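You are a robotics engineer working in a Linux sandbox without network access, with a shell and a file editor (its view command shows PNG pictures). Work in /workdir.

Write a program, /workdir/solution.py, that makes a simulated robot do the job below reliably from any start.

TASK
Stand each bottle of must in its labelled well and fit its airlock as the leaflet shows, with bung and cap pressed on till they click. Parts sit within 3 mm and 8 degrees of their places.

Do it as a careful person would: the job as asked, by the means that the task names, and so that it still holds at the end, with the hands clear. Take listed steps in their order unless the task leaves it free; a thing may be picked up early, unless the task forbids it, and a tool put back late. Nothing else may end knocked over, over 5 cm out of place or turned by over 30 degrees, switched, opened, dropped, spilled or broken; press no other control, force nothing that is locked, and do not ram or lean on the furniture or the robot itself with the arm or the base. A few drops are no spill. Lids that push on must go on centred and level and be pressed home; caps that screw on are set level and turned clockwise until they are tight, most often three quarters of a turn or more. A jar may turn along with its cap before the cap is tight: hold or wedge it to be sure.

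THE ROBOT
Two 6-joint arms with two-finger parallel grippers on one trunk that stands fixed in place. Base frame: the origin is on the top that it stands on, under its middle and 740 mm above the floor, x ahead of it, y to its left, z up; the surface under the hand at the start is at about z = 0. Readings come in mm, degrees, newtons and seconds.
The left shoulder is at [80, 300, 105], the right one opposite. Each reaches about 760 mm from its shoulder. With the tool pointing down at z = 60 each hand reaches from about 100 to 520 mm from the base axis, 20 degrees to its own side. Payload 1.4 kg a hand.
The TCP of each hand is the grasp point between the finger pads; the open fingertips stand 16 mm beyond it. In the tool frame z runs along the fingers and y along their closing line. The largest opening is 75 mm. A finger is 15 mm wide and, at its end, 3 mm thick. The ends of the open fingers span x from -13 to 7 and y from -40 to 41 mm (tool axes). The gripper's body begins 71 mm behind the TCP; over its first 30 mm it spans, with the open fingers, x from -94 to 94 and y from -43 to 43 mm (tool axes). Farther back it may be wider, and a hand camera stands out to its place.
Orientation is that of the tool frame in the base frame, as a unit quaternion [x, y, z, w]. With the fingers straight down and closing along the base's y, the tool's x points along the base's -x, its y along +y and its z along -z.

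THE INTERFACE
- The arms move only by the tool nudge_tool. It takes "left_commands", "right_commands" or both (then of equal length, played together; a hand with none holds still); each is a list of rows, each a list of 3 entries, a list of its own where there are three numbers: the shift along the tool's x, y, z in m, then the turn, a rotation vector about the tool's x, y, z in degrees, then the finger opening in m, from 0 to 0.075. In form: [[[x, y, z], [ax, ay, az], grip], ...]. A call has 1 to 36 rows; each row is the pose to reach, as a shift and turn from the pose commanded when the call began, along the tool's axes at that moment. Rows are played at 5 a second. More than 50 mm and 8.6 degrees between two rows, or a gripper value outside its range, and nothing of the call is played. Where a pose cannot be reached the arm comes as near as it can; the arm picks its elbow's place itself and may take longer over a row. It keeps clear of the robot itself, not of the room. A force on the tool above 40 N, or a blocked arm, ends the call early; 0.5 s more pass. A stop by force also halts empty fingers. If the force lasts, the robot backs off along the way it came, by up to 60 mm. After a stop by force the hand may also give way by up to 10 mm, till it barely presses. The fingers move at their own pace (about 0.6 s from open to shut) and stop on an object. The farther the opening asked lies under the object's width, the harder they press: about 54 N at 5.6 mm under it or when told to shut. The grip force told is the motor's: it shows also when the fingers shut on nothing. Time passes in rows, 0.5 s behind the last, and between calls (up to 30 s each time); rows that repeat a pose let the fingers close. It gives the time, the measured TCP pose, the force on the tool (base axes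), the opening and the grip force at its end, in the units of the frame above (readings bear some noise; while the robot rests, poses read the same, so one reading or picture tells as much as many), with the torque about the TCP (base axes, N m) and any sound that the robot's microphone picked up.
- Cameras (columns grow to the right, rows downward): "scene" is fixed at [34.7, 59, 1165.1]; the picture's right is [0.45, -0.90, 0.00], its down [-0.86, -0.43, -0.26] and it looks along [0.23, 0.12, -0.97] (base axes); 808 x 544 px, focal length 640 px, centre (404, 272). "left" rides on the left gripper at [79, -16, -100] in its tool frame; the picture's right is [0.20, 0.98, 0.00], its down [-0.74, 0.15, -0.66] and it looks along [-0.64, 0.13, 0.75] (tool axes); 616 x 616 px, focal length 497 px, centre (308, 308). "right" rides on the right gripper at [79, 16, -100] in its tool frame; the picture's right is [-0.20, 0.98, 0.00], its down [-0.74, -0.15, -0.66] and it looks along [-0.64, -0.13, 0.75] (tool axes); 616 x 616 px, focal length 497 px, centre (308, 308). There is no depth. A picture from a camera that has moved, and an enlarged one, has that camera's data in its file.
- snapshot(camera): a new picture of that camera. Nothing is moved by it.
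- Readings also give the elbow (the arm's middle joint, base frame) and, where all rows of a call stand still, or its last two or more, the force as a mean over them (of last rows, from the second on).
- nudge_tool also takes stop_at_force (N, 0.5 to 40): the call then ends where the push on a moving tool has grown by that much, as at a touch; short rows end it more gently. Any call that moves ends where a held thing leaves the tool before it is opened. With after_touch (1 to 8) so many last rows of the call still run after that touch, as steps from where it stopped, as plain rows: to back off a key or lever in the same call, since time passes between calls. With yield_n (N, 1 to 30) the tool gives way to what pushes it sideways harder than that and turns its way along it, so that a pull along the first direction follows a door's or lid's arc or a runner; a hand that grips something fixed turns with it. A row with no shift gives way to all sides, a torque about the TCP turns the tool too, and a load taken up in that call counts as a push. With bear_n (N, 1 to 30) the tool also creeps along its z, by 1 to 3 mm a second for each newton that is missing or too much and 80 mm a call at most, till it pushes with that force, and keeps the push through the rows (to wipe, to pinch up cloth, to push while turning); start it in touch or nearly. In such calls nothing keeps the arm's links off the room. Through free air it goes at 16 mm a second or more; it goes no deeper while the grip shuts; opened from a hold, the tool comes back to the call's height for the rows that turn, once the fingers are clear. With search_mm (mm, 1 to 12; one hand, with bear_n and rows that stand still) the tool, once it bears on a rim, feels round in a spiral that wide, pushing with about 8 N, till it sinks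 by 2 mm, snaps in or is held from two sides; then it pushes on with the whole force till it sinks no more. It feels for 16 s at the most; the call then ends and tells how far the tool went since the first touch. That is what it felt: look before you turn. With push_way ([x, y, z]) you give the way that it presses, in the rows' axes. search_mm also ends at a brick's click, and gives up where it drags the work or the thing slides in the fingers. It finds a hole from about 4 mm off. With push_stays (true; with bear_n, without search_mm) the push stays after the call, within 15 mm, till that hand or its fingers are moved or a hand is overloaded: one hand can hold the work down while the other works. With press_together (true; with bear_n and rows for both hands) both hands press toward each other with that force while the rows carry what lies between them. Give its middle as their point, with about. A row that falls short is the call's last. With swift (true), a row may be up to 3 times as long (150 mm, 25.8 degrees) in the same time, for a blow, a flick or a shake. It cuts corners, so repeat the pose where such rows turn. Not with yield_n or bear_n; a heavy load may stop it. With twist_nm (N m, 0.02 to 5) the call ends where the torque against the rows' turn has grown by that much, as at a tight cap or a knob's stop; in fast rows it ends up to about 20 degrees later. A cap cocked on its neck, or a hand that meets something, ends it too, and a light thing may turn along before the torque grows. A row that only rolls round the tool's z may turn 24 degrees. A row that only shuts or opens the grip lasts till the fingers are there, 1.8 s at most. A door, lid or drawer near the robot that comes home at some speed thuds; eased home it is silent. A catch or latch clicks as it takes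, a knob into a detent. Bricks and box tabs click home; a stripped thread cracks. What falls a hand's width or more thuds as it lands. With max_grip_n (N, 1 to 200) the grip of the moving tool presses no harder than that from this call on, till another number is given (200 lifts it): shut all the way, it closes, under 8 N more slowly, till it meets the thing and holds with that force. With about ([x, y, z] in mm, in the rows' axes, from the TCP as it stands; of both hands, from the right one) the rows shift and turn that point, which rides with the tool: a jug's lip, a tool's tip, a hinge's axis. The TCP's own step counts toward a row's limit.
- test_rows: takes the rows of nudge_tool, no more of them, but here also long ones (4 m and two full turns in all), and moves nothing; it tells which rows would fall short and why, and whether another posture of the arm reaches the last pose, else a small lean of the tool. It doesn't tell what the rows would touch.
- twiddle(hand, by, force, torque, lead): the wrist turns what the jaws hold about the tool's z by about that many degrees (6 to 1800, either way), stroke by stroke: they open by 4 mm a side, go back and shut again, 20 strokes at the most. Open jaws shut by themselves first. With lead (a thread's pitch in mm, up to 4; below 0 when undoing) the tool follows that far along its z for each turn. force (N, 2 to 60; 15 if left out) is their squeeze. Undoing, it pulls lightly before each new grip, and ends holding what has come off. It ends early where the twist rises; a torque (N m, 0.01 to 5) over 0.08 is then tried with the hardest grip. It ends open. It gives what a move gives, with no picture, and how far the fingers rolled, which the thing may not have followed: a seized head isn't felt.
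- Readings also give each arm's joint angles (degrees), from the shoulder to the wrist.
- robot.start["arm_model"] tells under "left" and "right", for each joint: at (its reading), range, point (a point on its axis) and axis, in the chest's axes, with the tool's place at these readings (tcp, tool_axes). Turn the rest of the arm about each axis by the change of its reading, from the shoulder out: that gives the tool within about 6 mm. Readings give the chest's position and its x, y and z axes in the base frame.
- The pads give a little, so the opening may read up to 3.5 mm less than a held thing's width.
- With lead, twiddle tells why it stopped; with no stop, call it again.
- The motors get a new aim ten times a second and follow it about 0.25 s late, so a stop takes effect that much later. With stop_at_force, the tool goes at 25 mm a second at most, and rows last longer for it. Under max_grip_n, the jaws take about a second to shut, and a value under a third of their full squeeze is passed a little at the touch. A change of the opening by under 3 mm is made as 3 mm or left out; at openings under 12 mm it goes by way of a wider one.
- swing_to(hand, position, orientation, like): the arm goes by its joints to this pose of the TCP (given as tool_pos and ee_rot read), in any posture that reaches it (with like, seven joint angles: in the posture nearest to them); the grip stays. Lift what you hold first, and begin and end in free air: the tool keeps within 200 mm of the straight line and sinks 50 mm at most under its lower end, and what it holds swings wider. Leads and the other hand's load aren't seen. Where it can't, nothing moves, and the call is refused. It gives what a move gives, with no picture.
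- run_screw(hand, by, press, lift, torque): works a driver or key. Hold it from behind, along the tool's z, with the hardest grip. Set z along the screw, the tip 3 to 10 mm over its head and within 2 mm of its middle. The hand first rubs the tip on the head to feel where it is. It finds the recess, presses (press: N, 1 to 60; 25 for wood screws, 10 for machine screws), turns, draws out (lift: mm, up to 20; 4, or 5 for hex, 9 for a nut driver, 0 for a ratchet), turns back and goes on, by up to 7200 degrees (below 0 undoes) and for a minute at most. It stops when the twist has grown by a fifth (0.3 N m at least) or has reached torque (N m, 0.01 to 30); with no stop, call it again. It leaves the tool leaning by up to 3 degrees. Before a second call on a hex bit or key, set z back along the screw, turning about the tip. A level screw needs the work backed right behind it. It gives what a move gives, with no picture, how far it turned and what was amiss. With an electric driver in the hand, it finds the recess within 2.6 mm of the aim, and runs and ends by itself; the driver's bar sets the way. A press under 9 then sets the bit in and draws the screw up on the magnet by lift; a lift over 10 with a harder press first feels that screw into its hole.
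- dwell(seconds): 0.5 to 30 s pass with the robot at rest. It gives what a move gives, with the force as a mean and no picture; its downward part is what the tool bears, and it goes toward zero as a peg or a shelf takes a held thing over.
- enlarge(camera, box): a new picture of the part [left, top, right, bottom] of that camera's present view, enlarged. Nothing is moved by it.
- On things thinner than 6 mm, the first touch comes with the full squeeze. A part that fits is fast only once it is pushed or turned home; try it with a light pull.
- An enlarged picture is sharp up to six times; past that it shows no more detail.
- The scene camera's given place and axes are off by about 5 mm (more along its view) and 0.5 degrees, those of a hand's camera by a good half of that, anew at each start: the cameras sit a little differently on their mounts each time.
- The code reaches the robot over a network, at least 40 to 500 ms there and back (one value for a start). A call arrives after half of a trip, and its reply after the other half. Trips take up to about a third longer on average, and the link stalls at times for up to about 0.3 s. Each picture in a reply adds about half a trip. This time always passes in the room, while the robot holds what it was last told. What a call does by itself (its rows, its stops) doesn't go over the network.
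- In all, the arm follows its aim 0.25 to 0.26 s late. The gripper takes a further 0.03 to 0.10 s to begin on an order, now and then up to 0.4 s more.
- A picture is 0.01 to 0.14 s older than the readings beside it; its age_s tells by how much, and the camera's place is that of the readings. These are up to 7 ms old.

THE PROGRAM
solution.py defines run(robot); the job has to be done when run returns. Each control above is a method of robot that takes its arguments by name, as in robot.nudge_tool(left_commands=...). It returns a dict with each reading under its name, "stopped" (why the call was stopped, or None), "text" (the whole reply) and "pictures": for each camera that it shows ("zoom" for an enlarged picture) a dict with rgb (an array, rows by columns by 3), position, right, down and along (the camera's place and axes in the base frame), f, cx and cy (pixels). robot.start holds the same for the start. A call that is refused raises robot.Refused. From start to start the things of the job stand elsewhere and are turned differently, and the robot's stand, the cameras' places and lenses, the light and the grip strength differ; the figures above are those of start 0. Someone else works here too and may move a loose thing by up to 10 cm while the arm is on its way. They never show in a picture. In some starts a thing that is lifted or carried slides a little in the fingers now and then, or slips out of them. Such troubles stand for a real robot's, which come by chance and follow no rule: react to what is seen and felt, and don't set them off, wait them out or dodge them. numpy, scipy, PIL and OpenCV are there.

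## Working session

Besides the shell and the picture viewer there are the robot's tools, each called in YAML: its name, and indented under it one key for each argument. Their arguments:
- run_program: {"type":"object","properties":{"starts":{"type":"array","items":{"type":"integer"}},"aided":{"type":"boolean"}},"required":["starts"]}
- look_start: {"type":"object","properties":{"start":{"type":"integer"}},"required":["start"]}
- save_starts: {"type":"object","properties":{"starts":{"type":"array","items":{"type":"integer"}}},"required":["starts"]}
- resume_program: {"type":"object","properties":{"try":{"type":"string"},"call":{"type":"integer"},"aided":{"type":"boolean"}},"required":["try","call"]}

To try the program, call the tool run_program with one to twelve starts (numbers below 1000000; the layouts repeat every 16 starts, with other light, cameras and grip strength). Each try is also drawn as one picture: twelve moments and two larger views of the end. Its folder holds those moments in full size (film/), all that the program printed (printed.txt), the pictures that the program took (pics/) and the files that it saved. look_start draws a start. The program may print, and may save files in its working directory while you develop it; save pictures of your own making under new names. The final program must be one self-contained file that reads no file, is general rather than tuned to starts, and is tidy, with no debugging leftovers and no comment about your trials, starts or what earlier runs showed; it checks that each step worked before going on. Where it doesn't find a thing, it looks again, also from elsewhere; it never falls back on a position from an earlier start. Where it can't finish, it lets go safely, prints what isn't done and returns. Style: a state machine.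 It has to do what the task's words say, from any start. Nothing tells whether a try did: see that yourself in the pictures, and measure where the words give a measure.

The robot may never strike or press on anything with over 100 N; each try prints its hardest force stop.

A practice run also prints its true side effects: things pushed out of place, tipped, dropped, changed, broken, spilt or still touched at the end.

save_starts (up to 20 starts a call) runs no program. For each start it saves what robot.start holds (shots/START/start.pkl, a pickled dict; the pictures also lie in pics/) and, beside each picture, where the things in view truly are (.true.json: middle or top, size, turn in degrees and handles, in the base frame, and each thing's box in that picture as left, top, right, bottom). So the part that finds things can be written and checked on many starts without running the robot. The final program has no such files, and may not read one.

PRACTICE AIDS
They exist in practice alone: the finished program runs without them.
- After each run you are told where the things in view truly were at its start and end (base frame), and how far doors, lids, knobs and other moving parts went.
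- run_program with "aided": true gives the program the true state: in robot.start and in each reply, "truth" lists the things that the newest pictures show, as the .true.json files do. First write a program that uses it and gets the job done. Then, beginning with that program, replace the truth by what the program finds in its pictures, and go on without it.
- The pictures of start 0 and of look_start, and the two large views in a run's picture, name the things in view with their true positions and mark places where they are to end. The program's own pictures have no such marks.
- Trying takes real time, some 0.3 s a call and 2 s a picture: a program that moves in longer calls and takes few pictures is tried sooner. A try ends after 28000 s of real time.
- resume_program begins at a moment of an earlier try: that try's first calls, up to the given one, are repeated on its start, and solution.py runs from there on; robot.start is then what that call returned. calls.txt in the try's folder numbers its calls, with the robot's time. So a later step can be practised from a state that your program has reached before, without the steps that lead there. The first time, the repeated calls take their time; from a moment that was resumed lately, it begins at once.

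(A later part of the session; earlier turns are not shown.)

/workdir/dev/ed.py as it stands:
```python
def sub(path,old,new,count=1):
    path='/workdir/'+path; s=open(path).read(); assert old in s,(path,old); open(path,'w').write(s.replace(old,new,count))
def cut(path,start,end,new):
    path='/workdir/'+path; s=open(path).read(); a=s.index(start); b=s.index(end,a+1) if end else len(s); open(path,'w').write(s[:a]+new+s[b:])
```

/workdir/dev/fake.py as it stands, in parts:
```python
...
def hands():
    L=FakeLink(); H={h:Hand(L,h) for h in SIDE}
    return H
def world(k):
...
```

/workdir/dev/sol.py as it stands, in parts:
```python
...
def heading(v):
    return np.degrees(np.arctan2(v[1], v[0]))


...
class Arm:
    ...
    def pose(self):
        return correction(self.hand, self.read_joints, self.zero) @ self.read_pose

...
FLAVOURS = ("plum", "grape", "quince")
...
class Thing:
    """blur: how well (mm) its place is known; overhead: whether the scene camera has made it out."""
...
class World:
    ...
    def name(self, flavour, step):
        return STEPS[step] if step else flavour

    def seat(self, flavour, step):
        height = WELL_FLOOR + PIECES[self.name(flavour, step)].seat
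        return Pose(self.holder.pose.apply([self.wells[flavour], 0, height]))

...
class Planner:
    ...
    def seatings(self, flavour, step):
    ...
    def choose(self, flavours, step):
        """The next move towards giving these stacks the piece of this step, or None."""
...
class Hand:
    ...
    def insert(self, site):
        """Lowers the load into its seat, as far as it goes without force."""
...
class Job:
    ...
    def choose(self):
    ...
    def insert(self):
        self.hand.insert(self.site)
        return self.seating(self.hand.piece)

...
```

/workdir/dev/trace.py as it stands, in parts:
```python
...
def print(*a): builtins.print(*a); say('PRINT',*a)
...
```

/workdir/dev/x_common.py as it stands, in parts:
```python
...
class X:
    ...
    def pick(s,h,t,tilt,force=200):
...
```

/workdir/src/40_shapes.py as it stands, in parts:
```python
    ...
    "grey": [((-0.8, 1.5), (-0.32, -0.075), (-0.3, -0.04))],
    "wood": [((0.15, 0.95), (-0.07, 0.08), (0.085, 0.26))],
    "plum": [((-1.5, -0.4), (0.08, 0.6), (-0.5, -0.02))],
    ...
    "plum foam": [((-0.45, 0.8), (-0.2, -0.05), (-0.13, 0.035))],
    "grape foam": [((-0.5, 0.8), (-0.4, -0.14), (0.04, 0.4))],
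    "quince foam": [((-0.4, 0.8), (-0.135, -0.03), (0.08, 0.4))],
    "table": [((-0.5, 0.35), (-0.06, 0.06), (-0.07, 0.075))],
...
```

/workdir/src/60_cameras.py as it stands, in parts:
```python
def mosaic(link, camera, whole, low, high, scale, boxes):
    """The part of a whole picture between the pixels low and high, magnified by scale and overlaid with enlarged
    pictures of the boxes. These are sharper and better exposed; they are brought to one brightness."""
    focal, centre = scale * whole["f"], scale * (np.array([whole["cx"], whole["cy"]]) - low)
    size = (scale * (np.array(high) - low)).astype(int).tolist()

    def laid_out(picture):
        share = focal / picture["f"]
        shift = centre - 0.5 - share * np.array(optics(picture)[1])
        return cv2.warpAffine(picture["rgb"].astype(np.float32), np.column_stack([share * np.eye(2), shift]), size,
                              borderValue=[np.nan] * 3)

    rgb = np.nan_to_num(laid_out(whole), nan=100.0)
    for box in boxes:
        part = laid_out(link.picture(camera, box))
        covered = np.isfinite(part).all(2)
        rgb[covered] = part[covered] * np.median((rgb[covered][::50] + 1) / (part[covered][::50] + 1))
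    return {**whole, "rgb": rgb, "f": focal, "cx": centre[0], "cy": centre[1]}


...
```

```bash
cd /workdir; cat src/90_job.py; cat dev/trace.py dev/devlog.py dev/x5.py dev/build.py
```

```text
# ---------------------------------------------------------------------------------------------
# The job, as a state machine: each state does one step, checks it and returns the next state
# ---------------------------------------------------------------------------------------------

class Job:
    PATIENCE = 10

    def __init__(self, robot):
        self.link = Link(robot)
        self.hands = {side: Hand(self.link, side) for side in SIDE}
        self.scene = SceneCamera(self.link)
        self.planner = Planner(World(), self.hands)
        self.overhead = camera_pose(robot.start["pictures"]["scene"]).pos
        self.hand = self.hands["left"]
        self.move = self.site = None
        self.views, self.flaws = [], []
        self.setbacks = self.searches = self.attempts = self.clicks = 0

    def run(self):
        state = self.prepare
        while state is not None:
            try:
                state = state()
            except Setback as setback:
                print(f"Setback in {state.__name__}: {setback}")
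                self.setbacks += 1
                state = self.remedy(state)

    def remedy(self, state):
        """The state that follows a setback in a state."""
        if state == self.finish or self.setbacks > 2 * self.PATIENCE:
            return self.report
        if state == self.press:
            return self.release
        if state in (self.carry, self.insert, self.centre, self.lay_down) and self.hand.holds():
            return self.lift_clear
        return self.back_off

    @property
    def world(self):
        return self.planner.world

    @property
    def step(self):
        return min(self.world.built.values())

    @property
    def wary(self):
        return not self.world.wells

    def travel(self, hand, joints, wary=False):
        hand.travel(self.planner.room(hand.side, wary=wary), joints)

    def park(self, hand):
        self.travel(hand, hand.parking, self.wary)

    def use(self, side):
        """Makes way for a hand."""
        self.park(self.hands[OTHER[side]])
        self.hand = self.hands[side]

    def open_parking(self, side):
        """The parking place that leaves most of what is of interest in the scene camera's sight."""
        joints, hidden = parking_places(self.hands[side].arm, self.overhead)
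        return joints[(hidden @ self.world.interest + 0.002 * abs(joints - REST).sum(1)).argmin()]

    def look(self, camera):
        """A camera's whole view, with the robot masked."""
        view = camera.survey()
        view.hide_balls(MAST[:2], 10)
        for side, hand in self.hands.items():
            view.hide_balls(np.vstack([base_balls(side)] + [hand.body(1)] * (camera is not hand.camera)), 12)
        return view

    def look_down(self):
        """The scene camera's view, with the arms moved aside."""
        for side in (self.hand.side, OTHER[self.hand.side]):
            self.travel(self.hands[side], self.open_parking(side), self.wary)
        return self.look(self.scene)

    def look_from(self, sides, points, rises, rank=0, wary=True, **aim):
        """A view of points by one of these hands, the best or one further down the ranks; None if there is none."""
        options = [(rating, side, q) for side in sides for rating, q in
                   viewpoints(self.planner.free_room(side, wary=wary), self.hands[side].camera, points, rises, **aim)[:12]]
        options = sorted((option for option in options if option[0] > 0.0), key=lambda option: -option[0])
        for _, side, q in options[3 * rank:][:3]:
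            self.use(side)
            self.hand.arm.grip = WIDE_OPEN
            try:
                self.travel(self.hand, q, wary)
            except NoWay:
                continue
            return self.look(self.hand.camera)
        return None

    def look_over(self, sides, weights):
        """A hand's view of as much of the table as it can take in, going by the weights of its cells."""
        wanted = weights > 0.02 * weights.max()
        return self.look_from(sides, CELLS[wanted], (42, 90), weights=weights[wanted])

    # -- Getting to know the table

    def prepare(self):
        """Raises the hands off the table and checks their cameras."""
        for side, hand in self.hands.items():
            start, pitch = hand.arm.pose, links(side, hand.arm.joints)[2][1][:, 1]
            raised = start.turned(turn(-45 * pitch), start.pos).shifted(170 * UP)
            hand.arm.play([start.shifted(20 * UP)] + [raised] * 4)
            hand.camera.calibrate()
            hand.parking = self.open_parking(side)
            self.park(hand)
            if hand.camera.support < 0.9:
                hand.camera.calibrate()
        return self.survey

    def survey(self):
        """Maps the table roughly from above, with the arms moved aside in turn."""
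        for _ in range(2):
            self.views.append(self.look_down())
            self.world.review(self.views[-1])
            if not self.world.missing():
                break
        return self.explore

    def explore(self):
        """Has each hand look over its part of the table until it has seen enough things to be calibrated by."""
        for side in SIDE:
            weights = within_reach(side) * (0.3 + self.world.interest + near([thing.middle for thing in self.world.things()], 50))
            found = 0
            for count in range(9):
                view = self.look_over([side], weights)
                if view is None:
                    break
                self.world.spot(view)
                self.views.append(view)
                weights[cells_shown(view)] *= 0.2
                found += sum(thing.quality > 0.4 for thing in view.found)
                if count >= 4 and found >= 12:
                    break
        return self.calibrate

    def calibrate(self):
        """Finds the errors of the arms' readings and of the scene camera, then draws the map anew."""
        cameras = [self.scene] + [hand.camera for hand in self.hands.values()]
        adjust(cameras, self.views)
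        for view in self.views:
            self.world.spot(view)
        adjust(cameras, self.views)
        self.planner.world = World()
        for view in self.views:
            self.world.merge(view)
        for view in self.views[::-1]:
            if self.world.holder is not None and not self.world.wells:
                self.world.read_wells(view)
        self.views.clear()
        for side, hand in self.hands.items():
            hand.parking = self.open_parking(side)
        self.park(self.hand)
        return self.choose

    def search(self):
        """Looks for what is missing, by the hands and from above, first where it is likeliest to be."""
        self.world.interest = self.world.interest ** 0.4
        if self.world.holder is not None and "holder" in self.world.missing():
            self.world.interest[near(self.world.holder.middle, 200)] += 3.0
        for count in range(14):
            view = self.look_down() if count % 5 == 2 else self.look_over(SIDE, self.world.interest)
            if view is not None:
                self.world.review(view)
            if not self.lacking():
                break
        self.park(self.hand)
        return self.choose

    def read_wells(self):
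        """Reads the holder's labels, which are on one of its long sides."""
        nearer = np.sign(self.world.holder.pose.local(np.zeros(3))[1])
        for rank, side in itertools.product(range(4), (nearer, -nearer)):
            holder = self.world.holder.pose
            dots = holder.apply(np.vstack([label(well, side)[0][::4] for well in WELLS]))
            facing = side * holder.rot[:, 1]
            view = self.look_from(SIDE, dots + 12 * facing, (28, 72), rank, wary=rank < 1, facing=facing)
            if view is not None:
                self.world.review(view)
                self.world.read_wells(view)
            if self.world.wells:
                self.park(self.hand)
                return self.choose
        raise Setback("the labels cannot be read")

    def lacking(self):
        """Whether the holder or a piece that this step needs is not on the map."""
        needed = {"holder"} | {self.world.name(flavour, self.step) for flavour in FLAVOURS}
        return bool(needed.intersection(self.world.missing()))

    def choose(self):
        if self.step == len(STEPS) or self.setbacks > self.PATIENCE:
            return self.finish
        self.world.review(self.look(self.scene))
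        if self.lacking() and self.searches < 2:
            self.searches += 1
            return self.search
        if self.world.holder is not None and not self.world.wells:
            return self.read_wells
        waiting = [flavour for flavour in FLAVOURS if self.world.built[flavour] == self.step]
        self.move = self.planner.choose(waiting, self.step) if self.world.wells else None
        if self.move is None:
            self.setbacks += 3
            return self.search
        self.attempts = 0
        return self.fetch

    # -- Moving one piece

    def fetch(self):
        """Takes the chosen thing and lifts it."""
        thing, stance = self.move.thing, self.move.pick
        self.use(stance.hand)
        hand = self.hand
        self.planner.tried.append(stance)
        hand.arm.grip = PIECES[thing.name].opening
        self.travel(hand, hand.arm.solve(backed(stance.tool, STAND_OFF)))
        try:
            pose = hand.find(thing)
        except Setback:
            self.world.lose(thing)
            self.world.review(self.look(hand.camera))
            raise
        hand.shut(thing.name, hand.straddle(thing.name, thing.shape, pose, stance.tilt))
        self.world.others.remove(thing)
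        hand.lift()
        self.planner.tried.pop()
        return self.carry if self.move.flavour else self.lay_down

    def carry(self):
        """Carries the load to just above its seat and finds what it is to sit on."""
        hand, flavour, step = self.hand, self.move.flavour, self.step
        seat, below = self.world.seat(flavour, step), self.world.support(flavour, step)
        stance = self.planner.seatings(flavour, step).get((hand.side, self.move.put.tilt), self.move.put)
        above = seat.shifted((hand.piece.clear + LEEWAY) * UP)
        self.use(hand.side)
        self.travel(hand, hand.arm.solve(hand.reachable(carried_to(stance.tool, hand.load.pose, above), above.pos)))
        standing = self.world.standing_on(flavour, step)
        lookouts = self.planner.lookouts(stance, flavour) if below is self.world.holder else []
        if lookouts:
            watcher = self.hands[OTHER[hand.side]]
            self.travel(watcher, lookouts[3 * self.attempts % len(lookouts)][1])
            self.site = WatchedSite(hand, below, seat, standing, watcher)
        else:
            self.site = Site(hand, below, seat, standing)
        hand.measure(self.site, 16.0)
        self.clicks = self.link.clicks
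        return self.insert

    def insert(self):
        self.hand.insert(self.site)
        return self.seating(self.hand.piece)

    def seating(self, piece):
        return self.press if piece.clicks else self.centre if piece.play else self.release

    def centre(self):
        self.hand.centre(self.site)
        return self.release

    def press(self):
        self.hand.press(self.site, self.clicks)
        return self.release

    def release(self):
        if not self.hand.piece.play and not self.hand.piece.clicks:
            self.hand.push(self.site, 1.0)
        self.hand.let_go()
        self.hand.withdraw(RETREAT)
        return self.verify

    def verify(self):
        """Checks that the piece sits well and has clicked if it should; if not, takes hold of it again."""
        hand, name, flavour = self.hand, self.move.thing.name, self.move.flavour
        piece = PIECES[name]
        pose, well_seated = hand.inspect(name, self.site)
        done = self.link.clicks > self.clicks if piece.clicks else well_seated
        self.attempts += 1
        if not done and self.attempts < 4:
            hand.shut(name, hand.straddle(name, piece.shown, pose, self.move.put.tilt))
            hand.arm.carry(piece.weight)
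            if hand.measure(self.site, inserted=True)[2] > 5:
                return self.lift_clear
            hand.aim_at_seat(self.site)
            return self.press if piece.clicks else self.centre if piece.play else self.insert
        if not done and piece.shape is BOTTLE:
            raise Setback(f"the {name} must does not stand well in its well")
        if not done:
            self.flaws.append(f"the {STEPS[self.step]} of the {flavour} must is not quite home")
        self.world.built[flavour] += 1
        self.setbacks = self.searches = 0
        self.use(hand.side)
        return self.choose

    def lay_down(self):
        """Puts the load on a free spot of the table, from where it can be taken in a better way."""
        hand, goal = self.hand, self.move.goal
        name = hand.load.name
        tool = carried_to(self.move.put.tool, hand.load.pose, goal.shifted(45 * UP))
        self.travel(hand, hand.arm.solve(hand.reachable(tool, tool.pos)))
        pose = hand.set_down(goal)
        hand.let_go()
        self.world.others.append(Thing(name, goal.shifted((pose.pos - goal.pos) * [1, 1, 0]), 0.7, 4.0))
        hand.withdraw(STAND_OFF)
        self.setbacks += 1
        return self.choose

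    # -- Setbacks and the end

    def lift_clear(self):
        """Raises the load off its seat; then tries again or lays it down."""
        hand = self.hand
        hand.arm.carry(hand.piece.weight)
        hand.rise((hand.piece.clear + 15) * UP * (hand.arm.pose.pos[2] < 260))
        self.use(hand.side)
        self.world.review(self.look(self.scene))
        self.attempts += 1
        if self.move.flavour and self.attempts < 4 and self.setbacks <= self.PATIENCE:
            return self.carry
        self.planner.tried.append(self.move.put)
        self.move = self.planner.laying(self.move.thing, (hand.side, self.move.put.tilt)) or self.move
        return self.carry if self.move.flavour else self.lay_down

    def back_off(self):
        """Frees the hand and takes it out of the way."""
        hand = self.hand
        if hand.holds() and self.move.thing not in self.world.others and self.setbacks < 2 * self.PATIENCE:
            return self.lift_clear
        hand.let_go()
        if self.planner.room(hand.side).gap(hand.arm.joints, hand.balls()) < 10:
            hand.withdraw(RETREAT)
        self.park(hand)
        return self.choose

    def finish(self):
        for hand in (self.hand, self.hands[OTHER[self.hand.side]]):
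            self.park(hand)
        return self.report

    def report(self):
        undone = [f"the {flavour} must lacks: {', '.join(('place in its well',) + STEPS[1:] if not built else STEPS[built:])}"
                  for flavour, built in self.world.built.items() if built < len(STEPS)]
        print("Not done: " + "; ".join(undone + self.flaws) if undone or self.flaws else "All three airlocks are fitted.")


def run(robot):
    Job(robot).run()
# ---- development tracing ----
import os, functools
NM={'bottle holder':'holder','airlock holder':'rack','leaflet':'leaflet','rubber bung':'bung','airlock cup':'cup','airlock bell':'bell','airlock cap':'cap','plum must bottle':'plum','grape must bottle':'grape','quince must bottle':'quince'}
def print(*a): builtins.print(*a); say('PRINT',*a)
_last=[None,None]; _depth=[0]; JOB=[None]
def shape_name(s):
    for n in ('BOTTLE','BUNG','CUP','BELL','CAP','HOLDER'):
        if s is globals()[n]: return n
    return '~'+shape_name(s.solid)
def _drawn(f):
    def g(view,shape,pose,*a,**k):
        _depth[0]+=1
        try: r=f(view,shape,pose,*a,**k)
        finally: _depth[0]-=1
        if _depth[0]==0:
            if _last[0] is not view.rgb: _last[:]=view.rgb,np.clip(view.rgb[...,::-1]*1.2,0,255).astype(np.uint8)
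            im=_last[1]; px=traced(view,shape,r.pose,max(9/view.scale(r.pose.pos),.3))[1]
            for p in px[view.shows(px)]: cv2.circle(im,tuple(np.round(p*8).astype(int).tolist()),9,(0,255,0),-1,cv2.LINE_AA,3)
            o=im[::-1,::-1].copy(); cv2.putText(o,'s%.2f'%r.support,(5,50),0,.7,(0,255,255),2); os.makedirs('fit',exist_ok=True); cv2.imwrite('fit/%04d.jpg'%_N[0],o)
            c=shape.pivot
            say('    fit',shape_name(shape),'s%.2f v%.2f'%(r.support,r.sight),'at',r.pose.along(c).round(1),'lean',np.degrees(r.pose.axis[:2]).round(1),'moved %.1f %.1f'%(norm(r.pose.along(c)-pose.along(c)),angle_between(r.pose.axis,pose.axis)))
        return r
    return g
locate=_drawn(locate); track=_drawn(track)
def _after(cls,name,note):
    f=getattr(cls,name)
    @functools.wraps(f)
    def g(self,*a,**k):
        r=f(self,*a,**k); note(self,r,*a,**k); return r
    setattr(cls,name,g)
def _state(name):
    f=getattr(Job,name)
    @functools.wraps(f)
    def g(self):
        JOB[0]=self; say('STATE',name,'t=%.0f'%self.link.readings['time_s'])
        if name=='choose': snap(self)
        if name=='calibrate' and DUMP: dump_views(self)
        if name==STOP_AT[0] and STOP_AT[1](self): return None
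        return f(self)
    setattr(Job,name,g)
def _enc(o):
    if isinstance(o,Pose): return ('P',o.pos,o.rot)
    if isinstance(o,Thing): return ('T',o.name,_enc(o.pose),o.quality,o.blur,o.overhead)
    return {k:_enc(v) for k,v in o.items()} if isinstance(o,dict) else [_enc(v) for v in o] if isinstance(o,(list,tuple)) else o
def _dec(o):
    if isinstance(o,tuple): return Pose(*o[1:]) if o[0]=='P' else Thing(o[1],_dec(o[2]),*o[3:])
    return {k:_dec(v) for k,v in o.items()} if isinstance(o,dict) else [_dec(v) for v in o] if isinstance(o,list) else o
def snap(job):
    os.makedirs('state',exist_ok=True)
    H={s:[{k:v for k,v in vars(o).items() if k not in('link','arm','camera')} for o in (h,h.arm,h.camera)] for s,h in job.hands.items()}
    pickle.dump(_enc([H,vars(job.world),job.hand.side,job.scene.error]),open('state/%04d.pkl'%_N[0],'wb'))
def restore(job,path):
    H,W,side,err=_dec(pickle.load(open(path,'rb')))
    for s,h in job.hands.items():
        for o,d in zip((h,h.arm,h.camera),H[s]): vars(o).update(d)
        h.camera.error=h.arm.zero
    vars(job.world).update(W); job.hand=job.hands[side]; job.scene.error=err
def dump_views(job):
    V=[dict(src='scene' if not v.close else v.camera.arm.hand,told=_enc(v.told),joints=v.joints,rgb=v.rgb.astype(np.float16),hidden=np.packbits(v.hidden>0),optics=(v.focal,v.centre,v.size)) for v in job.views]
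    pickle.dump(V,open('views.pkl','wb'))
for _n in ('prepare','survey','explore','calibrate','search','read_wells','choose','fetch','carry','insert','centre','press','release','verify','lay_down','lift_clear','back_off','finish'):
    if hasattr(Job,_n): _state(_n)
def _map(W): return ' '.join('%s%s(%d,%d)%.2f'%(t.name,'~'*int(t.lying),*t.middle[:2],t.quality) for t in [W.holder]+W.others if t)
_prev=[[]]
def _reviewed(W,r,view):
    now=[t for t in [W.holder]+W.others if t]; old=_prev[0]
    new=[t for t in now if not any(n==t.name and norm(m-t.middle)<8 for n,m in old)]; gone=[(n,m) for n,m in old if not any(n==t.name and norm(m-t.middle)<8 for t in now)]
    say('  map +',' '.join('%s%s(%d,%d)%.2f'%(t.name,'~'*int(t.lying),*t.middle[:2],t.quality) for t in new),'-',' '.join('%s(%d,%d)'%(n,*m[:2]) for n,m in gone),'missing',W.missing())
    _prev[0]=[(t.name,t.middle) for t in now]
    im=view.rgb[...,::-1].astype(np.uint8).copy(); im[view.hidden>0]=im[view.hidden>0]//4*3
    for t in now:
        p=view.project(t.middle).astype(int)
        if abs(p).max()<5000: cv2.putText(im,'%s%.1f'%(t.name[:3],t.quality),(int(p[0]),int(p[1])),0,.8,(0,255,0),2)
    os.makedirs('map',exist_ok=True); cv2.imwrite('map/%04d.jpg'%_N[0],im,[1,70])
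_after(World,'review',_reviewed)
_adj=adjust
def adjust(cams,views):
    _adj(cams,views); say('  ADJUST',*[c.error.round(1) for c in cams],[len(v.found) for v in views])
_after(Planner,'choose',lambda s,m,*a: say('  MOVE',None if m is None else '%s %s %s tilt %d cost %.1f+%.1f -> %s %s'%(m.thing.name,m.thing.middle.round(),m.pick.hand,m.pick.tilt,m.pick.cost,m.put.cost,m.flavour,m.goal.pos.round())))
_after(Hand,'measure',lambda s,r,*a,**k: say('  measure',r,'opening',s.arm.opening))
_after(Hand,'shut',lambda s,r,*a: say('  shut',s.arm.opening,s.arm.reading('grasp_force'),'lever',s.arm.lever))
_after(Hand,'push',lambda s,r,site,F: say('  push',F,s.arm.reading('contact_force'),s.arm.opening))
_after(Hand,'inspect',lambda s,r,name,site: say('  INSPECT',name,site.miss(r[0],PIECES[name].shown.above)[0],site.beside(r[0])[:2] if name in FLAVOURS else '','ang %.1f'%angle_between(r[0].axis,site.pose.axis),r[1]))
_after(Site,'beside',lambda s,r,*a: say('  beside',r))
_after(Arm,'trim',lambda s,r,point,goal,*a: say('    trim',(s.pose.apply(point)-goal).round(1)))
_after(HandCamera,'calibrate',lambda s,r: say('  calib',s.support,s.mount.pos))
_after(World,'read_wells',lambda s,r,*a: say('  wells',s.wells))
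_after(Arm,'stroke',lambda s,r,q,way,F: say('  stroke',F,s.reading('contact_force'),s.opening))
_after(Hand,'find',lambda s,r,t: say('  FOUND',t.name,(r.along(t.shape.pivot)-t.pose.along(t.shape.pivot)).round(1),'lean',np.degrees(r.axis[:2]).round(1),'blur %.1f'%t.blur))
_sp=World.spot
def _spot(W,view):
    _depth[0]+=1
    try: _sp(W,view)
    finally: _depth[0]-=1
World.spot=_spot
_fo=flavour_of
def flavour_of(view,pose):
    yaw=np.array([heading(pose.pos-view.eye.pos)]); foot=pose.along(90)-90*UP
    say('  flavour',[round(float(rating(view,KINDS[f].probes[:2],foot[None],yaw,False)[0]),2) for f in FLAVOURS]); return _fo(view,pose)
RESUME=None; DUMP=False; STOP_AT=(None,None)
def run(robot):
    job=Job(robot)
    try:
        if RESUME:
            restore(job,'/workdir/runs/'+RESUME+'.pkl'); job.prepare=job.choose
        job.run()
    except Exception:
        import traceback; say(traceback.format_exc()); raise
    finally: save_log(robot)
# ---- development logging ----
import sys, pickle, builtins, time as _time
sys.path.insert(0,'/workdir/dev')
np.set_printoptions(precision=2,suppress=True,linewidth=170)
_LOG=[]; _out=open('dev.txt','w'); _N=[0]
def say(*a): builtins.print('[%d]'%_N[0],*a,file=_out,flush=True)
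_call=Link.call
def _logged(self,control,**k):
    _N[0]+=1
    try: r=_call(self,control,**k)
    except Exception as e: say('EXC',control,repr(e)); raise
    d=dict(r)
    if 'pictures' in d: d['pictures']={c:{**p,'rgb':cv2.imencode('.png',p['rgb'])[1] if KEEP_PICS else None} for c,p in d['pictures'].items()}
    _LOG.append((_N[0],control,k,d))
    if 'left_tool_pos' in r:
        extra=[l for l in r['text'].split('\n') if not l.startswith(('left_','right_','chest','time_s','left joints','right joints','head pan'))]
        if extra or r['stopped']: say('   text:',r['stopped'],extra)
    return r
KEEP_PICS=False
Link.call=_logged
def save_log(robot):
    pickle.dump((robot.start,_LOG),open('log.pkl','wb'))
def truth(link,name=None):
    for n,c,k,r in _LOG[::-1]:
        if 'truth' in r: return [t for t in r['truth'] if name is None or name in t['name']]
    return [t for t in link.robot.start.get('truth',[]) if name is None or name in t['name']]
DUMP=True; STOP_AT=('choose',lambda job:True)
import glob,sys
def build(tail=None,out='/workdir/solution.py'):
    s=''.join(open(f).read() for f in sorted(glob.glob('/workdir/src/*.py')))
    if tail: s+='\n\n'+''.join(open('/workdir/dev/'+t).read()+'\n' for t in tail)
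    open(out,'w').write(s.rstrip()+'\n')
if __name__=='__main__':
    build(None,'/workdir/dev/sol.py'); build(sys.argv[1:] or None)
```

```bash
cd /workdir; cat dev/t23.py dev/t24.py dev/fake.py; ls runs | tail -20; cat dev/t26.py
```

```text
# collects tones at true places in hand views
from vw import *
import os
def calibrated(run):
    cams,V,st=load_views(run); d=glob.glob('/workdir/runs/%s*'%run)[0]
    if os.path.exists(d+'/err.pkl'):
        for c,e in zip(cams,pickle.load(open(d+'/err.pkl','rb'))): c.error[:]=e
        for v in V: v.eye=v.camera.corrected(v,v.camera.error)
    else:
        W=World()
        for _ in range(2):
            for v in V: W.spot(v)
            adjust(cams,V)
        pickle.dump([c.error for c in cams],open(d+'/err.pkl','wb'))
    return cams,V,st
def true_things(st):
    out=[]
    for u in truth(st):
        t=Thing(u.name,u.pose)
        if u.name=='cup' and u.middle[2]<25: t.pose=Pose(u.middle*[1,1,0],about(2,u.yaw))@LYING['cup'].rest
        out.append(t)
    return out
RUNS=[d.split('/')[-2] for d in sorted(glob.glob('/workdir/runs/*/views.pkl'))]
if __name__=='__main__':
  rows=[]
  for run in RUNS:
    cams,V,st=calibrated(run); T=true_things(st)
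    for iv,v in enumerate(V):
        tn=tone(v.rgb,v.table_colour())
        for t in T:
            if t.name in('leaflet',) or t.lying: continue
            pts=np.vstack(t.hulls())
            if not v.covers(t.middle[None])[0] and t.name!='holder': continue
            with v.masking():
                v.hide(hulls_of([o for o in T if o is not t and o.name not in('leaflet','rack') and norm(o.middle-v.eye.pos)<norm(t.middle-v.eye.pos)]),2)
                if v.shows(v.project(pts)).mean()<.4: continue
                r=locate(v,t.shape,t.pose,14,3)
                if r.support<.5 or r.sight<.4: continue
                K=KINDS[t.name]; yaw=heading(r.pose.rot[:,0]) if K.yaws else heading(r.pose.pos-v.eye.pos)
                for points,colour,w in K.probes:
                    if w<0: continue
                    px=v.project(r.pose.pos+points@about(2,yaw).T); px=px[v.shows(px)]
                    if len(px)>2: rows.append((run,iv,v.close,t.name,colour,v.lookup(tn,px),v.lookup(v.rgb,px),v.table_colour(),r.support,(r.pose.along(t.shape.pivot)-t.pose.along(t.shape.pivot))))
    print(run,len(rows),flush=True)
  pickle.dump(rows,open('/workdir/dev/tones.pkl','wb'))
from off import *
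rows=pickle.load(open('/workdir/dev/tones.pkl','rb'))
keys=sorted({(r[3],r[4]) for r in rows})
def like(tn,colour):
    return np.clip(np.max([np.min([np.minimum(tn[:,k]-lo,hi-tn[:,k])/SOFTNESS[k] for k,(lo,hi) in enumerate(box)],0) for box in COLOURS[colour]],0)+.5,0,1)
for key in keys:
    for close in (False,True):
        R=[r for r in rows if (r[3],r[4])==key and r[2]==close]
        if not R: continue
        M=np.array([np.median(r[5],0) for r in R]); L=np.array([like(r[5],key[1]).mean() for r in R])
        print('%-7s %-12s %s n%3d like %s'%(*key,'hand ' if close else 'scene',len(R),np.percentile(L,[5,25,50]).round(2)),*['%s'%np.percentile(M[:,k],[2,15,50,85,98]).round(2) for k in range(3)])
for run in sorted({r[0] for r in rows}):
    for close in (False,True):
        E=np.array([r[9] for r in rows if r[0]==run and r[2]==close]); print(run,close,len(E),'median',np.median(E,0).round(1),'xy err',np.percentile(norm(E[:,:2]),[50,90]).round(1),end=' | ')
    print()
print([ (r[0][-3:],r[1],np.median(r[6],0).round(),r[7].round()) for r in rows if r[3]=='holder' and r[2]])
from off import *
import sv,time
from types import SimpleNamespace as NS
ST=pickle.load(open('/workdir/shots/0/start.pkl','rb'))
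class FakeLink:
    readings=ST; clicks=0
    def picture(s,c,box=None): return ST['pictures'][c]
def hands():
    L=FakeLink(); H={h:Hand(L,h) for h in SIDE}
    return H
def world(k):
    W=World()
    for u in sv.LAY[str(k)]:
        n=sv.NM[u['name']]; c=np.array(u['centre']); th=Thing(n,Pose(c-[0,0,u['size'][2]/2],about(2,u['yaw'])))
        if n=='cup' and c[2]<25: th.pose=Pose(c*[1,1,0],about(2,u['yaw']))@LYING['cup'].rest
        if n=='holder': W.holder=th
        else: W.others.append(th)
    W.wells=dict(zip(FLAVOURS,WELLS)); return W
030_start114
030_start117
030_start118
030_start121
030_start131
030_start164
031_start131
032_start103
032_start104
032_start106
032_start107
032_start110
032_start111
032_start112
032_start117
032_start118
032_start121
032_start129
032_start130
033_start35
# calibration against truth
from t23 import *
def cached(run):
    cams,V,st=calibrated(run); d=glob.glob('/workdir/runs/%s*'%run)[0]
    if os.path.exists(d+'/found.pkl'):
        for v,f in zip(V,pickle.load(open(d+'/found.pkl','rb'))): v.found=[Thing(n,Pose(p,r),q) for n,p,r,q in f]
    else:
        W=World()
        for v in V: W.spot(v)
        pickle.dump([[(t.name,t.pose.pos,t.pose.rot,t.quality) for t in v.found] for v in V],open(d+'/found.pkl','wb'))
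    return cams,V,st
def errors(V,T):
    out=[]
    for iv,v in enumerate(V):
        for t in v.found:
            if t.quality>.4 and t.name in PIECES:
                g=grounded(v,t); c=[u for u in T if u.name==t.name]
                if not c: continue
                u=min(c,key=lambda u:norm(u.middle-g.middle))
                if norm(u.middle-g.middle)<45 and not u.lying: out.append((iv,v.src,t,u,(g.middle-u.middle)[:2]))
    return out
def report(V,T):
    E=errors(V,T); s=''
    for src in ('scene','left','right'):
        e=np.array([x[4] for x in E if x[1]==src]); s+=' %s n%d mean %s sd %s'%(src[0],len(e),e.mean(0).round(0),e.std(0).round(1))
    return s
if __name__=='__main__':
  for run in RUNS:
    cams,V,st=cached(run); T=true_things(st); print(run,report(V,T)); E=errors(V,T)
    likely=np.array([c.LIKELY_ERROR for c in cams])
    def res(x):
        e=x.reshape(3,6)*likely; r=[]
        eyes=[v.camera.corrected(v,e[cams.index(v.camera)]) for v in V]
        for iv,src,t,u,_ in E:
            a=t.pose.along(t.shape.pivot); b=eyes[iv].local(u.pose.along(t.shape.pivot)); r.append((unit(a)-unit(b))*norm(b)/2)
            r.append([(norm(a)-norm(b))/(norm(b)*.03 if src!='scene' else 999)])
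        return np.concatenate(r+[x])
    x=least_squares(res,np.zeros(18),loss='soft_l1').x
    print('   was  ',*[c.error.round(1) for c in cams])
    for c,e in zip(cams,x.reshape(3,6)*likely): c.error[:]=e
    for v in V: v.eye=v.camera.corrected(v,v.camera.error)
    print('   truth',*[c.error.round(1) for c in cams]); print('        ',report(V,T))
```

```bash
cd /workdir; export OMP_NUM_THREADS=1 OPENBLAS_NUM_THREADS=1; cat > /tmp/e.py <<'E'
import sys; sys.path.insert(0,'/workdir/dev')
from ed import *
p='/workdir/src/40_shapes.py'
sub(p,'''    "wood": [((0.15, 0.95), (-0.07, 0.08), (0.085, 0.26))],''','''    "wood": [((0.15, 0.95), (-0.07, 0.08), (0.085, 0.26)), ((0.42, 0.95), (-0.14, 0.0), (0.06, 0.26))],''')
sub(p,'''"grape foam": [((-0.5, 0.8), (-0.4, -0.14), (0.04, 0.4))]''','''"grape foam": [((-0.5, 0.9), (-0.4, -0.15), (-0.01, 0.4))]''')
sub(p,'''"quince foam": [((-0.4, 0.8), (-0.135, -0.03), (0.08, 0.4))]''','''"quince foam": [((-0.4, 0.9), (-0.16, -0.03), (0.04, 0.4))]''')
p='/workdir/src/60_cameras.py'
sub(p,'''        rgb[covered] = part[covered] * np.median((rgb[covered][::50] + 1) / (part[covered][::50] + 1))''',
'''        old, new = rgb[covered][::50] + 1, part[covered][::50] + 1
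        unclipped = np.maximum(old, new) <= max(np.median(np.maximum(old, new)), 235)
        rgb[covered] = part[covered] * np.median(old[unclipped] / new[unclipped])''')
E
python3 /tmp/e.py; python3 dev/build.py; cat dev/t16.py | head -40; ls dev/t1*.py | xargs grep -l fake
```

```text
from off import *
import sv,time
from types import SimpleNamespace as NS
class FakeCam(HandCamera):
    def __init__(s,h):
        st=pickle.load(open('/workdir/shots/0/start.pkl','rb')); p=st['pictures'][h]
        s.mount=rd(st,h).inverse()@camera_pose(p); s.optics=p['f'],(p['cx']-.5,p['cy']-.5),(616,616)
def world(k):
    W=World()
    for u in sv.LAY[str(k)]:
        n=sv.NM[u['name']]; c=np.array(u['centre']); th=Thing(n,Pose(c-[0,0,u['size'][2]/2],about(2,u['yaw'])))
        if n=='holder': W.holder=th
        else: W.others.append(th)
    W.wells=dict(zip(FLAVOURS,WELLS)); return W
def planner(W): return Planner(W,{h:NS(offset=np.zeros(3),arm=NS(joints=REST),parking=REST,camera=FakeCam(h)) for h in SIDE})
if __name__=='__main__':
  for k in range(16):
    W=world(k); P=planner(W); out=[]; t0=time.time()
    for f in FLAVOURS:
        W.built={g:int(g!=f) for g in FLAVOURS}; S=P.seatings(f,0)
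        for h in SIDE:
            b=min([s for s in S.values() if s.hand==h],key=lambda s:s.cost,default=None)
            if b: v=P.lookouts(b,f); out.append('%s%d n%d %s'%(h[0],b.tilt,len(v),'%.2f'%v[0][0] if v else '-'))
        out.append('|')
    print(k,*out,'%.1fs'%(time.time()-t0))Traceback (most recent call last):
  File "/tmp/e.py", line 4, in <module>
    sub(p,'''    "wood": [((0.15, 0.95), (-0.07, 0.08), (0.085, 0.26))],''','''    "wood": [((0.15, 0.95), (-0.07, 0.08), (0.085, 0.26)), ((0.42, 0.95), (-0.14, 0.0), (0.06, 0.26))],''')
    ~~~^^^^^^^^^^^^^^^^^^^^^^^^^^^^^^^^^^^^^^^^^^^^^^^^^^^^^^^^^^^^^^^^^^^^^^^^^^^^^^^^^^^^^^^^^^^^^^^^^^^^^^^^^^^^^^^^^^^^^^^^^^^^^^^^^^^^^^^^^^^^^^^^^^^^^^^^^^^^^^^^^^^^^^^^^^^^^^^^^^^
  File "/workdir/dev/ed.py", line 2, in sub
    path='/workdir/'+path; s=open(path).read(); assert old in s,(path,old); open(path,'w').write(s.replace(old,new,count))
                             ~~~~^^^^^^
FileNotFoundError: [Errno 2] No such file or directory: '/workdir//workdir/src/40_shapes.py'
```

```bash
cd /workdir; export OMP_NUM_THREADS=1 OPENBLAS_NUM_THREADS=1; sed -i "s#'/workdir/src#'src#" /tmp/e.py; python3 /tmp/e.py; python3 dev/build.py
cat > dev/t34.py <<'E'
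# offline: does the planner get through every layout with large joint zeros?
from fake import *
import sys
rng=np.random.default_rng(int(sys.argv[1]))
for k in map(int,sys.argv[2:]):
    H=hands(); W=world(k); P=Planner(W,H); out=[]; t0=time.time()
    for h in H.values(): h.arm.zero[:]=rng.choice([-1,1],6)*np.array([.6,.6,.6,5,4,5])*rng.uniform(.5,1.3,6)
    n=0
    while min(W.built.values())<5 and n<25:
        n+=1; step=min(W.built.values())
        m=P.choose([f for f in FLAVOURS if W.built[f]==step],step)
        if m is None: out.append('STUCK %s'%W.built); break
        W.others.remove(m.thing)
        if m.flavour: W.built[m.flavour]+=1
        else: W.others.append(Thing(m.thing.name,m.goal))
        out.append('%s%s%d:%.0f%s'%(m.thing.name[:2],m.pick.hand[0].upper(),m.pick.tilt,m.cost,'' if m.flavour else '*'))
    print(k,*[h.arm.zero[3:].round() for h in H.values()],*out,'%.0fs'%(time.time()-t0),flush=True)
E
(python3 dev/t34.py 1 0 1 2 3 4 5 6 7 > /tmp/a.txt 2>&1 &  python3 dev/t34.py 2 8 9 10 11 12 13 14 15 > /tmp/b.txt 2>&1; wait); cat /tmp/a.txt /tmp/b.txt
```

```text
0 [ 6. -3. -5.] [4. 2. 4.] plL35:0 grL35:0 quL35:0 buL35:0 buL28:1 buL28:1 cuL28:0 cuL42:2 cuR-56:23* cuL56:9 beL42:2 beL35:3 beL56:6 caL35:0 caR42:1 caR7:14* caL35:0 14s
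1 [-6. -4.  5.] [-6. -4.  6.] plL35:0 grL35:0 quR42:2 buL42:1 buR35:0 buL28:2 cuL35:1 cuR42:1 cuR35:0 beL35:1 beR35:1 beL35:2 caL42:3 caR35:0 caR42:2 12s
2 [ 5.  3. -6.] [6. 3. 6.] quL35:0 plL35:0 grL35:0 buL28:0 buL28:0 buR49:3 cuL28:0 cuR35:0 cuL42:1 beL35:1 beL35:1 beL35:2 caL35:3 caR42:1 caR28:4 14s
3 [-4. -2.  5.] [ 6.  2. -4.] quR35:0 grR28:0 plR35:0 buL35:0 buL35:0 buR14:15 cuR35:0 cuR35:0 cuR35:0 beR42:2 beR35:0 beR35:0 caR35:2 caR35:0 caR35:0 15s
4 [-6.  5.  5.] [ 3.  3. -4.] quL35:0 grL35:0 plL35:1 buL35:0 buL28:0 buR35:0 cuR35:0 cuR35:0 cuR35:0 beL35:0 beR35:0 beR35:1 caR35:0 caR42:1 caR35:0 17s
5 [-3.  4. -4.] [ 4. -4. -3.] plR56:4 grL35:0 quR28:0 buL35:0 buL35:0 buL35:0 cuR28:0 cuR28:0 cuL56:14 beR35:0 beR35:0 beR35:0 caR35:0 caR35:0 caR35:0 16s
6 [-5. -2. -4.] [ 4.  3. -4.] plL35:1 quR56:4 grL35:0 buL35:0 buL42:1 buL21:3 cuL35:0 cuR42:1 cuR49:4 beL35:0 beL35:1 beR56:7 caL42:3 caR42:1 caL49:5 12s
7 [-6. -4. -6.] [ 4. -3.  3.] grL35:0 plL35:0 quL35:0 buL35:0 buL35:0 buL28:2 cuL35:1 cuR56:6 cuR91:8 beL42:1 beL49:3 beL42:9 caL42:1 caL35:1 caL35:1 12s
8 [-3. -2.  4.] [ 5. -5. -5.] plR56:5 quL28:2 grL35:0 buL35:0 buR28:3 buL-42:29* buL35:0 cuR35:0 cuR28:1 cuR-56:26* cuL56:8 beR35:1 beR35:0 beR35:0 caR35:0 caR35:0 caR35:1 19s
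9 [-4. -5. -4.] [-6. -4. -4.] quL35:0 grR70:6 plL35:0 buL35:0 buR35:0 buL28:0 cuL42:1 cuR35:0 cuR42:1 beL42:1 beR42:1 beR35:0 caL35:0 caL49:5 caR35:2 14s
10 [ 6. -4.  5.] [ 4. -5. -6.] grL28:5 quL35:0 plL42:1 buL35:0 buR35:0 buL28:0 cuL35:0 cuR42:1 cuL56:4 beL35:0 beL35:1 beL35:1 caL35:0 caR42:1 caL42:6 13s
11 [3. 3. 5.] [-5.  4.  6.] grL35:1 quR35:0 plL35:0 buL35:0 buL35:0 buR35:0 cuR35:0 cuR35:0 cuR42:4 beR35:0 beL35:0 beR42:2 caR35:0 caR35:0 caR42:2 17s
12 [5. 4. 3.] [ 6. -2.  3.] grL35:0 quL35:0 plL42:1 buL35:0 buL35:0 buL28:0 cuL35:0 cuR35:0 cuL49:5 beR35:0 beR35:1 beL35:0 caR35:0 caR35:0 caR35:1 17s
13 [-5. -2. -3.] [-6.  2. -3.] plL35:0 quL35:0 grL35:0 buL28:0 buR35:0 buL35:3 cuL35:0 cuL35:0 cuL49:7 beR35:0 beL35:0 beL35:0 caL42:1 caR35:0 caR42:2 15s
14 [ 6.  5. -6.] [4. 3. 6.] quR35:0 grR35:0 plL42:1 buR35:0 buR35:1 buL35:0 cuR35:0 cuR35:0 cuR28:1 beR35:0 beR35:0 beR35:1 caR35:0 caR35:0 caL49:8 12s
15 [6. 2. 6.] [ 3.  5. -5.] plL28:2 grL63:14* grL28:0 quL42:1 buL28:3 buL35:1 buL28:0 cuL28:5 cuR49:2 cuL112:22* cuR77:7 beL35:6 beR42:2 STUCK {'plum': 3, 'grape': 4, 'quince': 4} 21s
```

```bash
cd /workdir; export OMP_NUM_THREADS=1 OPENBLAS_NUM_THREADS=1
cat > dev/t35.py <<'E'
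from fake import *
import sys
for k in range(16):
    W=world(k); print(k,'holder',W.holder.pose.pos[:2].round(),round(heading(W.holder.pose.rot[:,0])),[W.seat(f,0).pos[:2].round().tolist() for f in FLAVOURS])
rng=np.random.default_rng(0)
for trial in range(8):
    H=hands(); W=world(15); P=Planner(W,H)
    for h in H.values(): h.arm.zero[:]=rng.choice([-1,1],6)*np.array([.6,.6,.6,5,4,5])*rng.uniform(.5,1.3,6)*(trial>0)
    W.others=[t for t in W.others if t.name not in FLAVOURS]
    print([h.arm.zero[3:].round() for h in H.values()])
    for step in range(1,5):
        W.built={f:step for f in FLAVOURS}
        S=P.seatings('plum',step); print('   ',step,*['%s%d:%.0f'%(h[0],t,s.cost) for (h,t),s in sorted(S.items())])
E
python3 dev/t35.py
```

```text
0 holder [294. 241.] 76 [[271.0, 148.0], [294.0, 241.0], [317.0, 334.0]]
1 holder [299.  87.] -93 [[304.0, 183.0], [299.0, 87.0], [294.0, -9.0]]
2 holder [282. 137.] -85 [[274.0, 233.0], [282.0, 137.0], [290.0, 41.0]]
3 holder [ 210. -116.] -176 [[306.0, -109.0], [210.0, -116.0], [114.0, -123.0]]
4 holder [297. -27.] -107 [[325.0, 65.0], [297.0, -27.0], [269.0, -119.0]]
5 holder [256. -52.] -20 [[166.0, -19.0], [256.0, -52.0], [346.0, -85.0]]
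6 holder [349. 186.] -87 [[344.0, 282.0], [349.0, 186.0], [354.0, 90.0]]
7 holder [374. 202.] -8 [[279.0, 215.0], [374.0, 202.0], [469.0, 189.0]]
8 holder [168.   0.] 85 [[160.0, -96.0], [168.0, 0.0], [176.0, 96.0]]
9 holder [301.  77.] 72 [[271.0, -14.0], [301.0, 77.0], [331.0, 168.0]]
10 holder [307. 204.] -89 [[305.0, 300.0], [307.0, 204.0], [309.0, 108.0]]
11 holder [315.   1.] -96 [[325.0, 96.0], [315.0, 1.0], [305.0, -94.0]]
12 holder [294. -24.] -86 [[287.0, 72.0], [294.0, -24.0], [301.0, -120.0]]
13 holder [295.  54.] -85 [[287.0, 150.0], [295.0, 54.0], [303.0, -42.0]]
14 holder [ 310. -200.] -90 [[310.0, -104.0], [310.0, -200.0], [310.0, -296.0]]
15 holder [216. 226.] -88 [[213.0, 322.0], [216.0, 226.0], [219.0, 130.0]]
[array([-0., -0., -0.]), array([ 0.,  0., -0.])]
    1 l21:5 l28:2 l35:2 l42:5 r63:7 r70:10 r77:14 r84:24
    2 l28:4 l35:3 l42:5 r63:8 r70:6 r77:6 r84:6 r91:10
    3 l35:5 r70:6 r77:9
    4 l35:5 l42:9 r63:12 r70:10 r77:21
[array([-5., -3., -6.]), array([5., 4., 4.])]
    1 l28:4 l35:2 l42:5 r63:7 r70:10 r77:14 r84:24
    2 l35:3 l42:5 r63:8 r70:6 r77:6 r84:6 r91:10
    3 r70:6 r77:9
    4 l35:6 l42:9 r63:12 r70:10 r77:21
[array([ 5., -3.,  4.]), array([-3.,  5.,  3.])]
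    1 l21:5 l28:3 l35:3 r63:7 r70:10 r77:14 r84:24
    2 l28:4 l35:4 r63:8 r70:6 r77:6 r84:6 r91:10
    3 l35:7 r70:6 r77:9
    4 l35:6 r63:12 r70:10 r77:21
[array([-4.,  3., -3.]), array([-3.,  4.,  6.])]
    1 l28:3 l35:2 l42:5 r63:7 r70:10 r77:14 r84:24
    2 l28:5 l35:3 l42:5 r63:8 r70:6 r77:6 r84:6 r91:10
    3 l35:7 r70:6 r77:9
    4 l35:6 l42:9 r63:12 r70:10 r77:21
[array([ 6., -3., -6.]), array([ 6., -2.,  5.])]
    1 l21:5 l28:3 l35:3 r63:7 r70:10 r77:14 r84:24
    2 l28:4 l35:4 r63:10 r70:6 r77:6 r84:6 r91:10
    3 l35:6 r70:7 r77:9
    4 l35:6 r70:11 r77:21
[array([ 3.,  5., -6.]), array([-5., -3., -6.])]
    1 l21:5 l28:3 l35:3 r63:7 r70:10 r77:14 r84:24
    2 l28:4 l35:4 r63:8 r70:6 r77:6 r84:6 r91:10
    3 l35:7 r70:6 r77:9
    4 l35:6 r70:10 r77:21
[array([ 6., -4.,  6.]), array([ 5.,  3., -3.])]
    1 l21:5 l28:3 l35:4 r63:7 r70:10 r77:14 r84:24
    2 l28:4 l35:4 r63:8 r70:6 r77:6 r84:6 r91:10
    3 l35:7 r70:6 r77:9
    4 l35:7 r63:12 r70:10 r77:21
[array([-6., -4., -4.]), array([5., 5., 3.])]
    1 l28:3 l35:2 l42:5 r63:7 r70:10 r77:14 r84:24
    2 l28:5 l35:3 l42:5 r63:8 r70:6 r77:6 r84:6 r91:10
    3 l35:7 r70:6 r77:9
    4 l35:6 l42:9 r63:12 r70:10 r77:21
```

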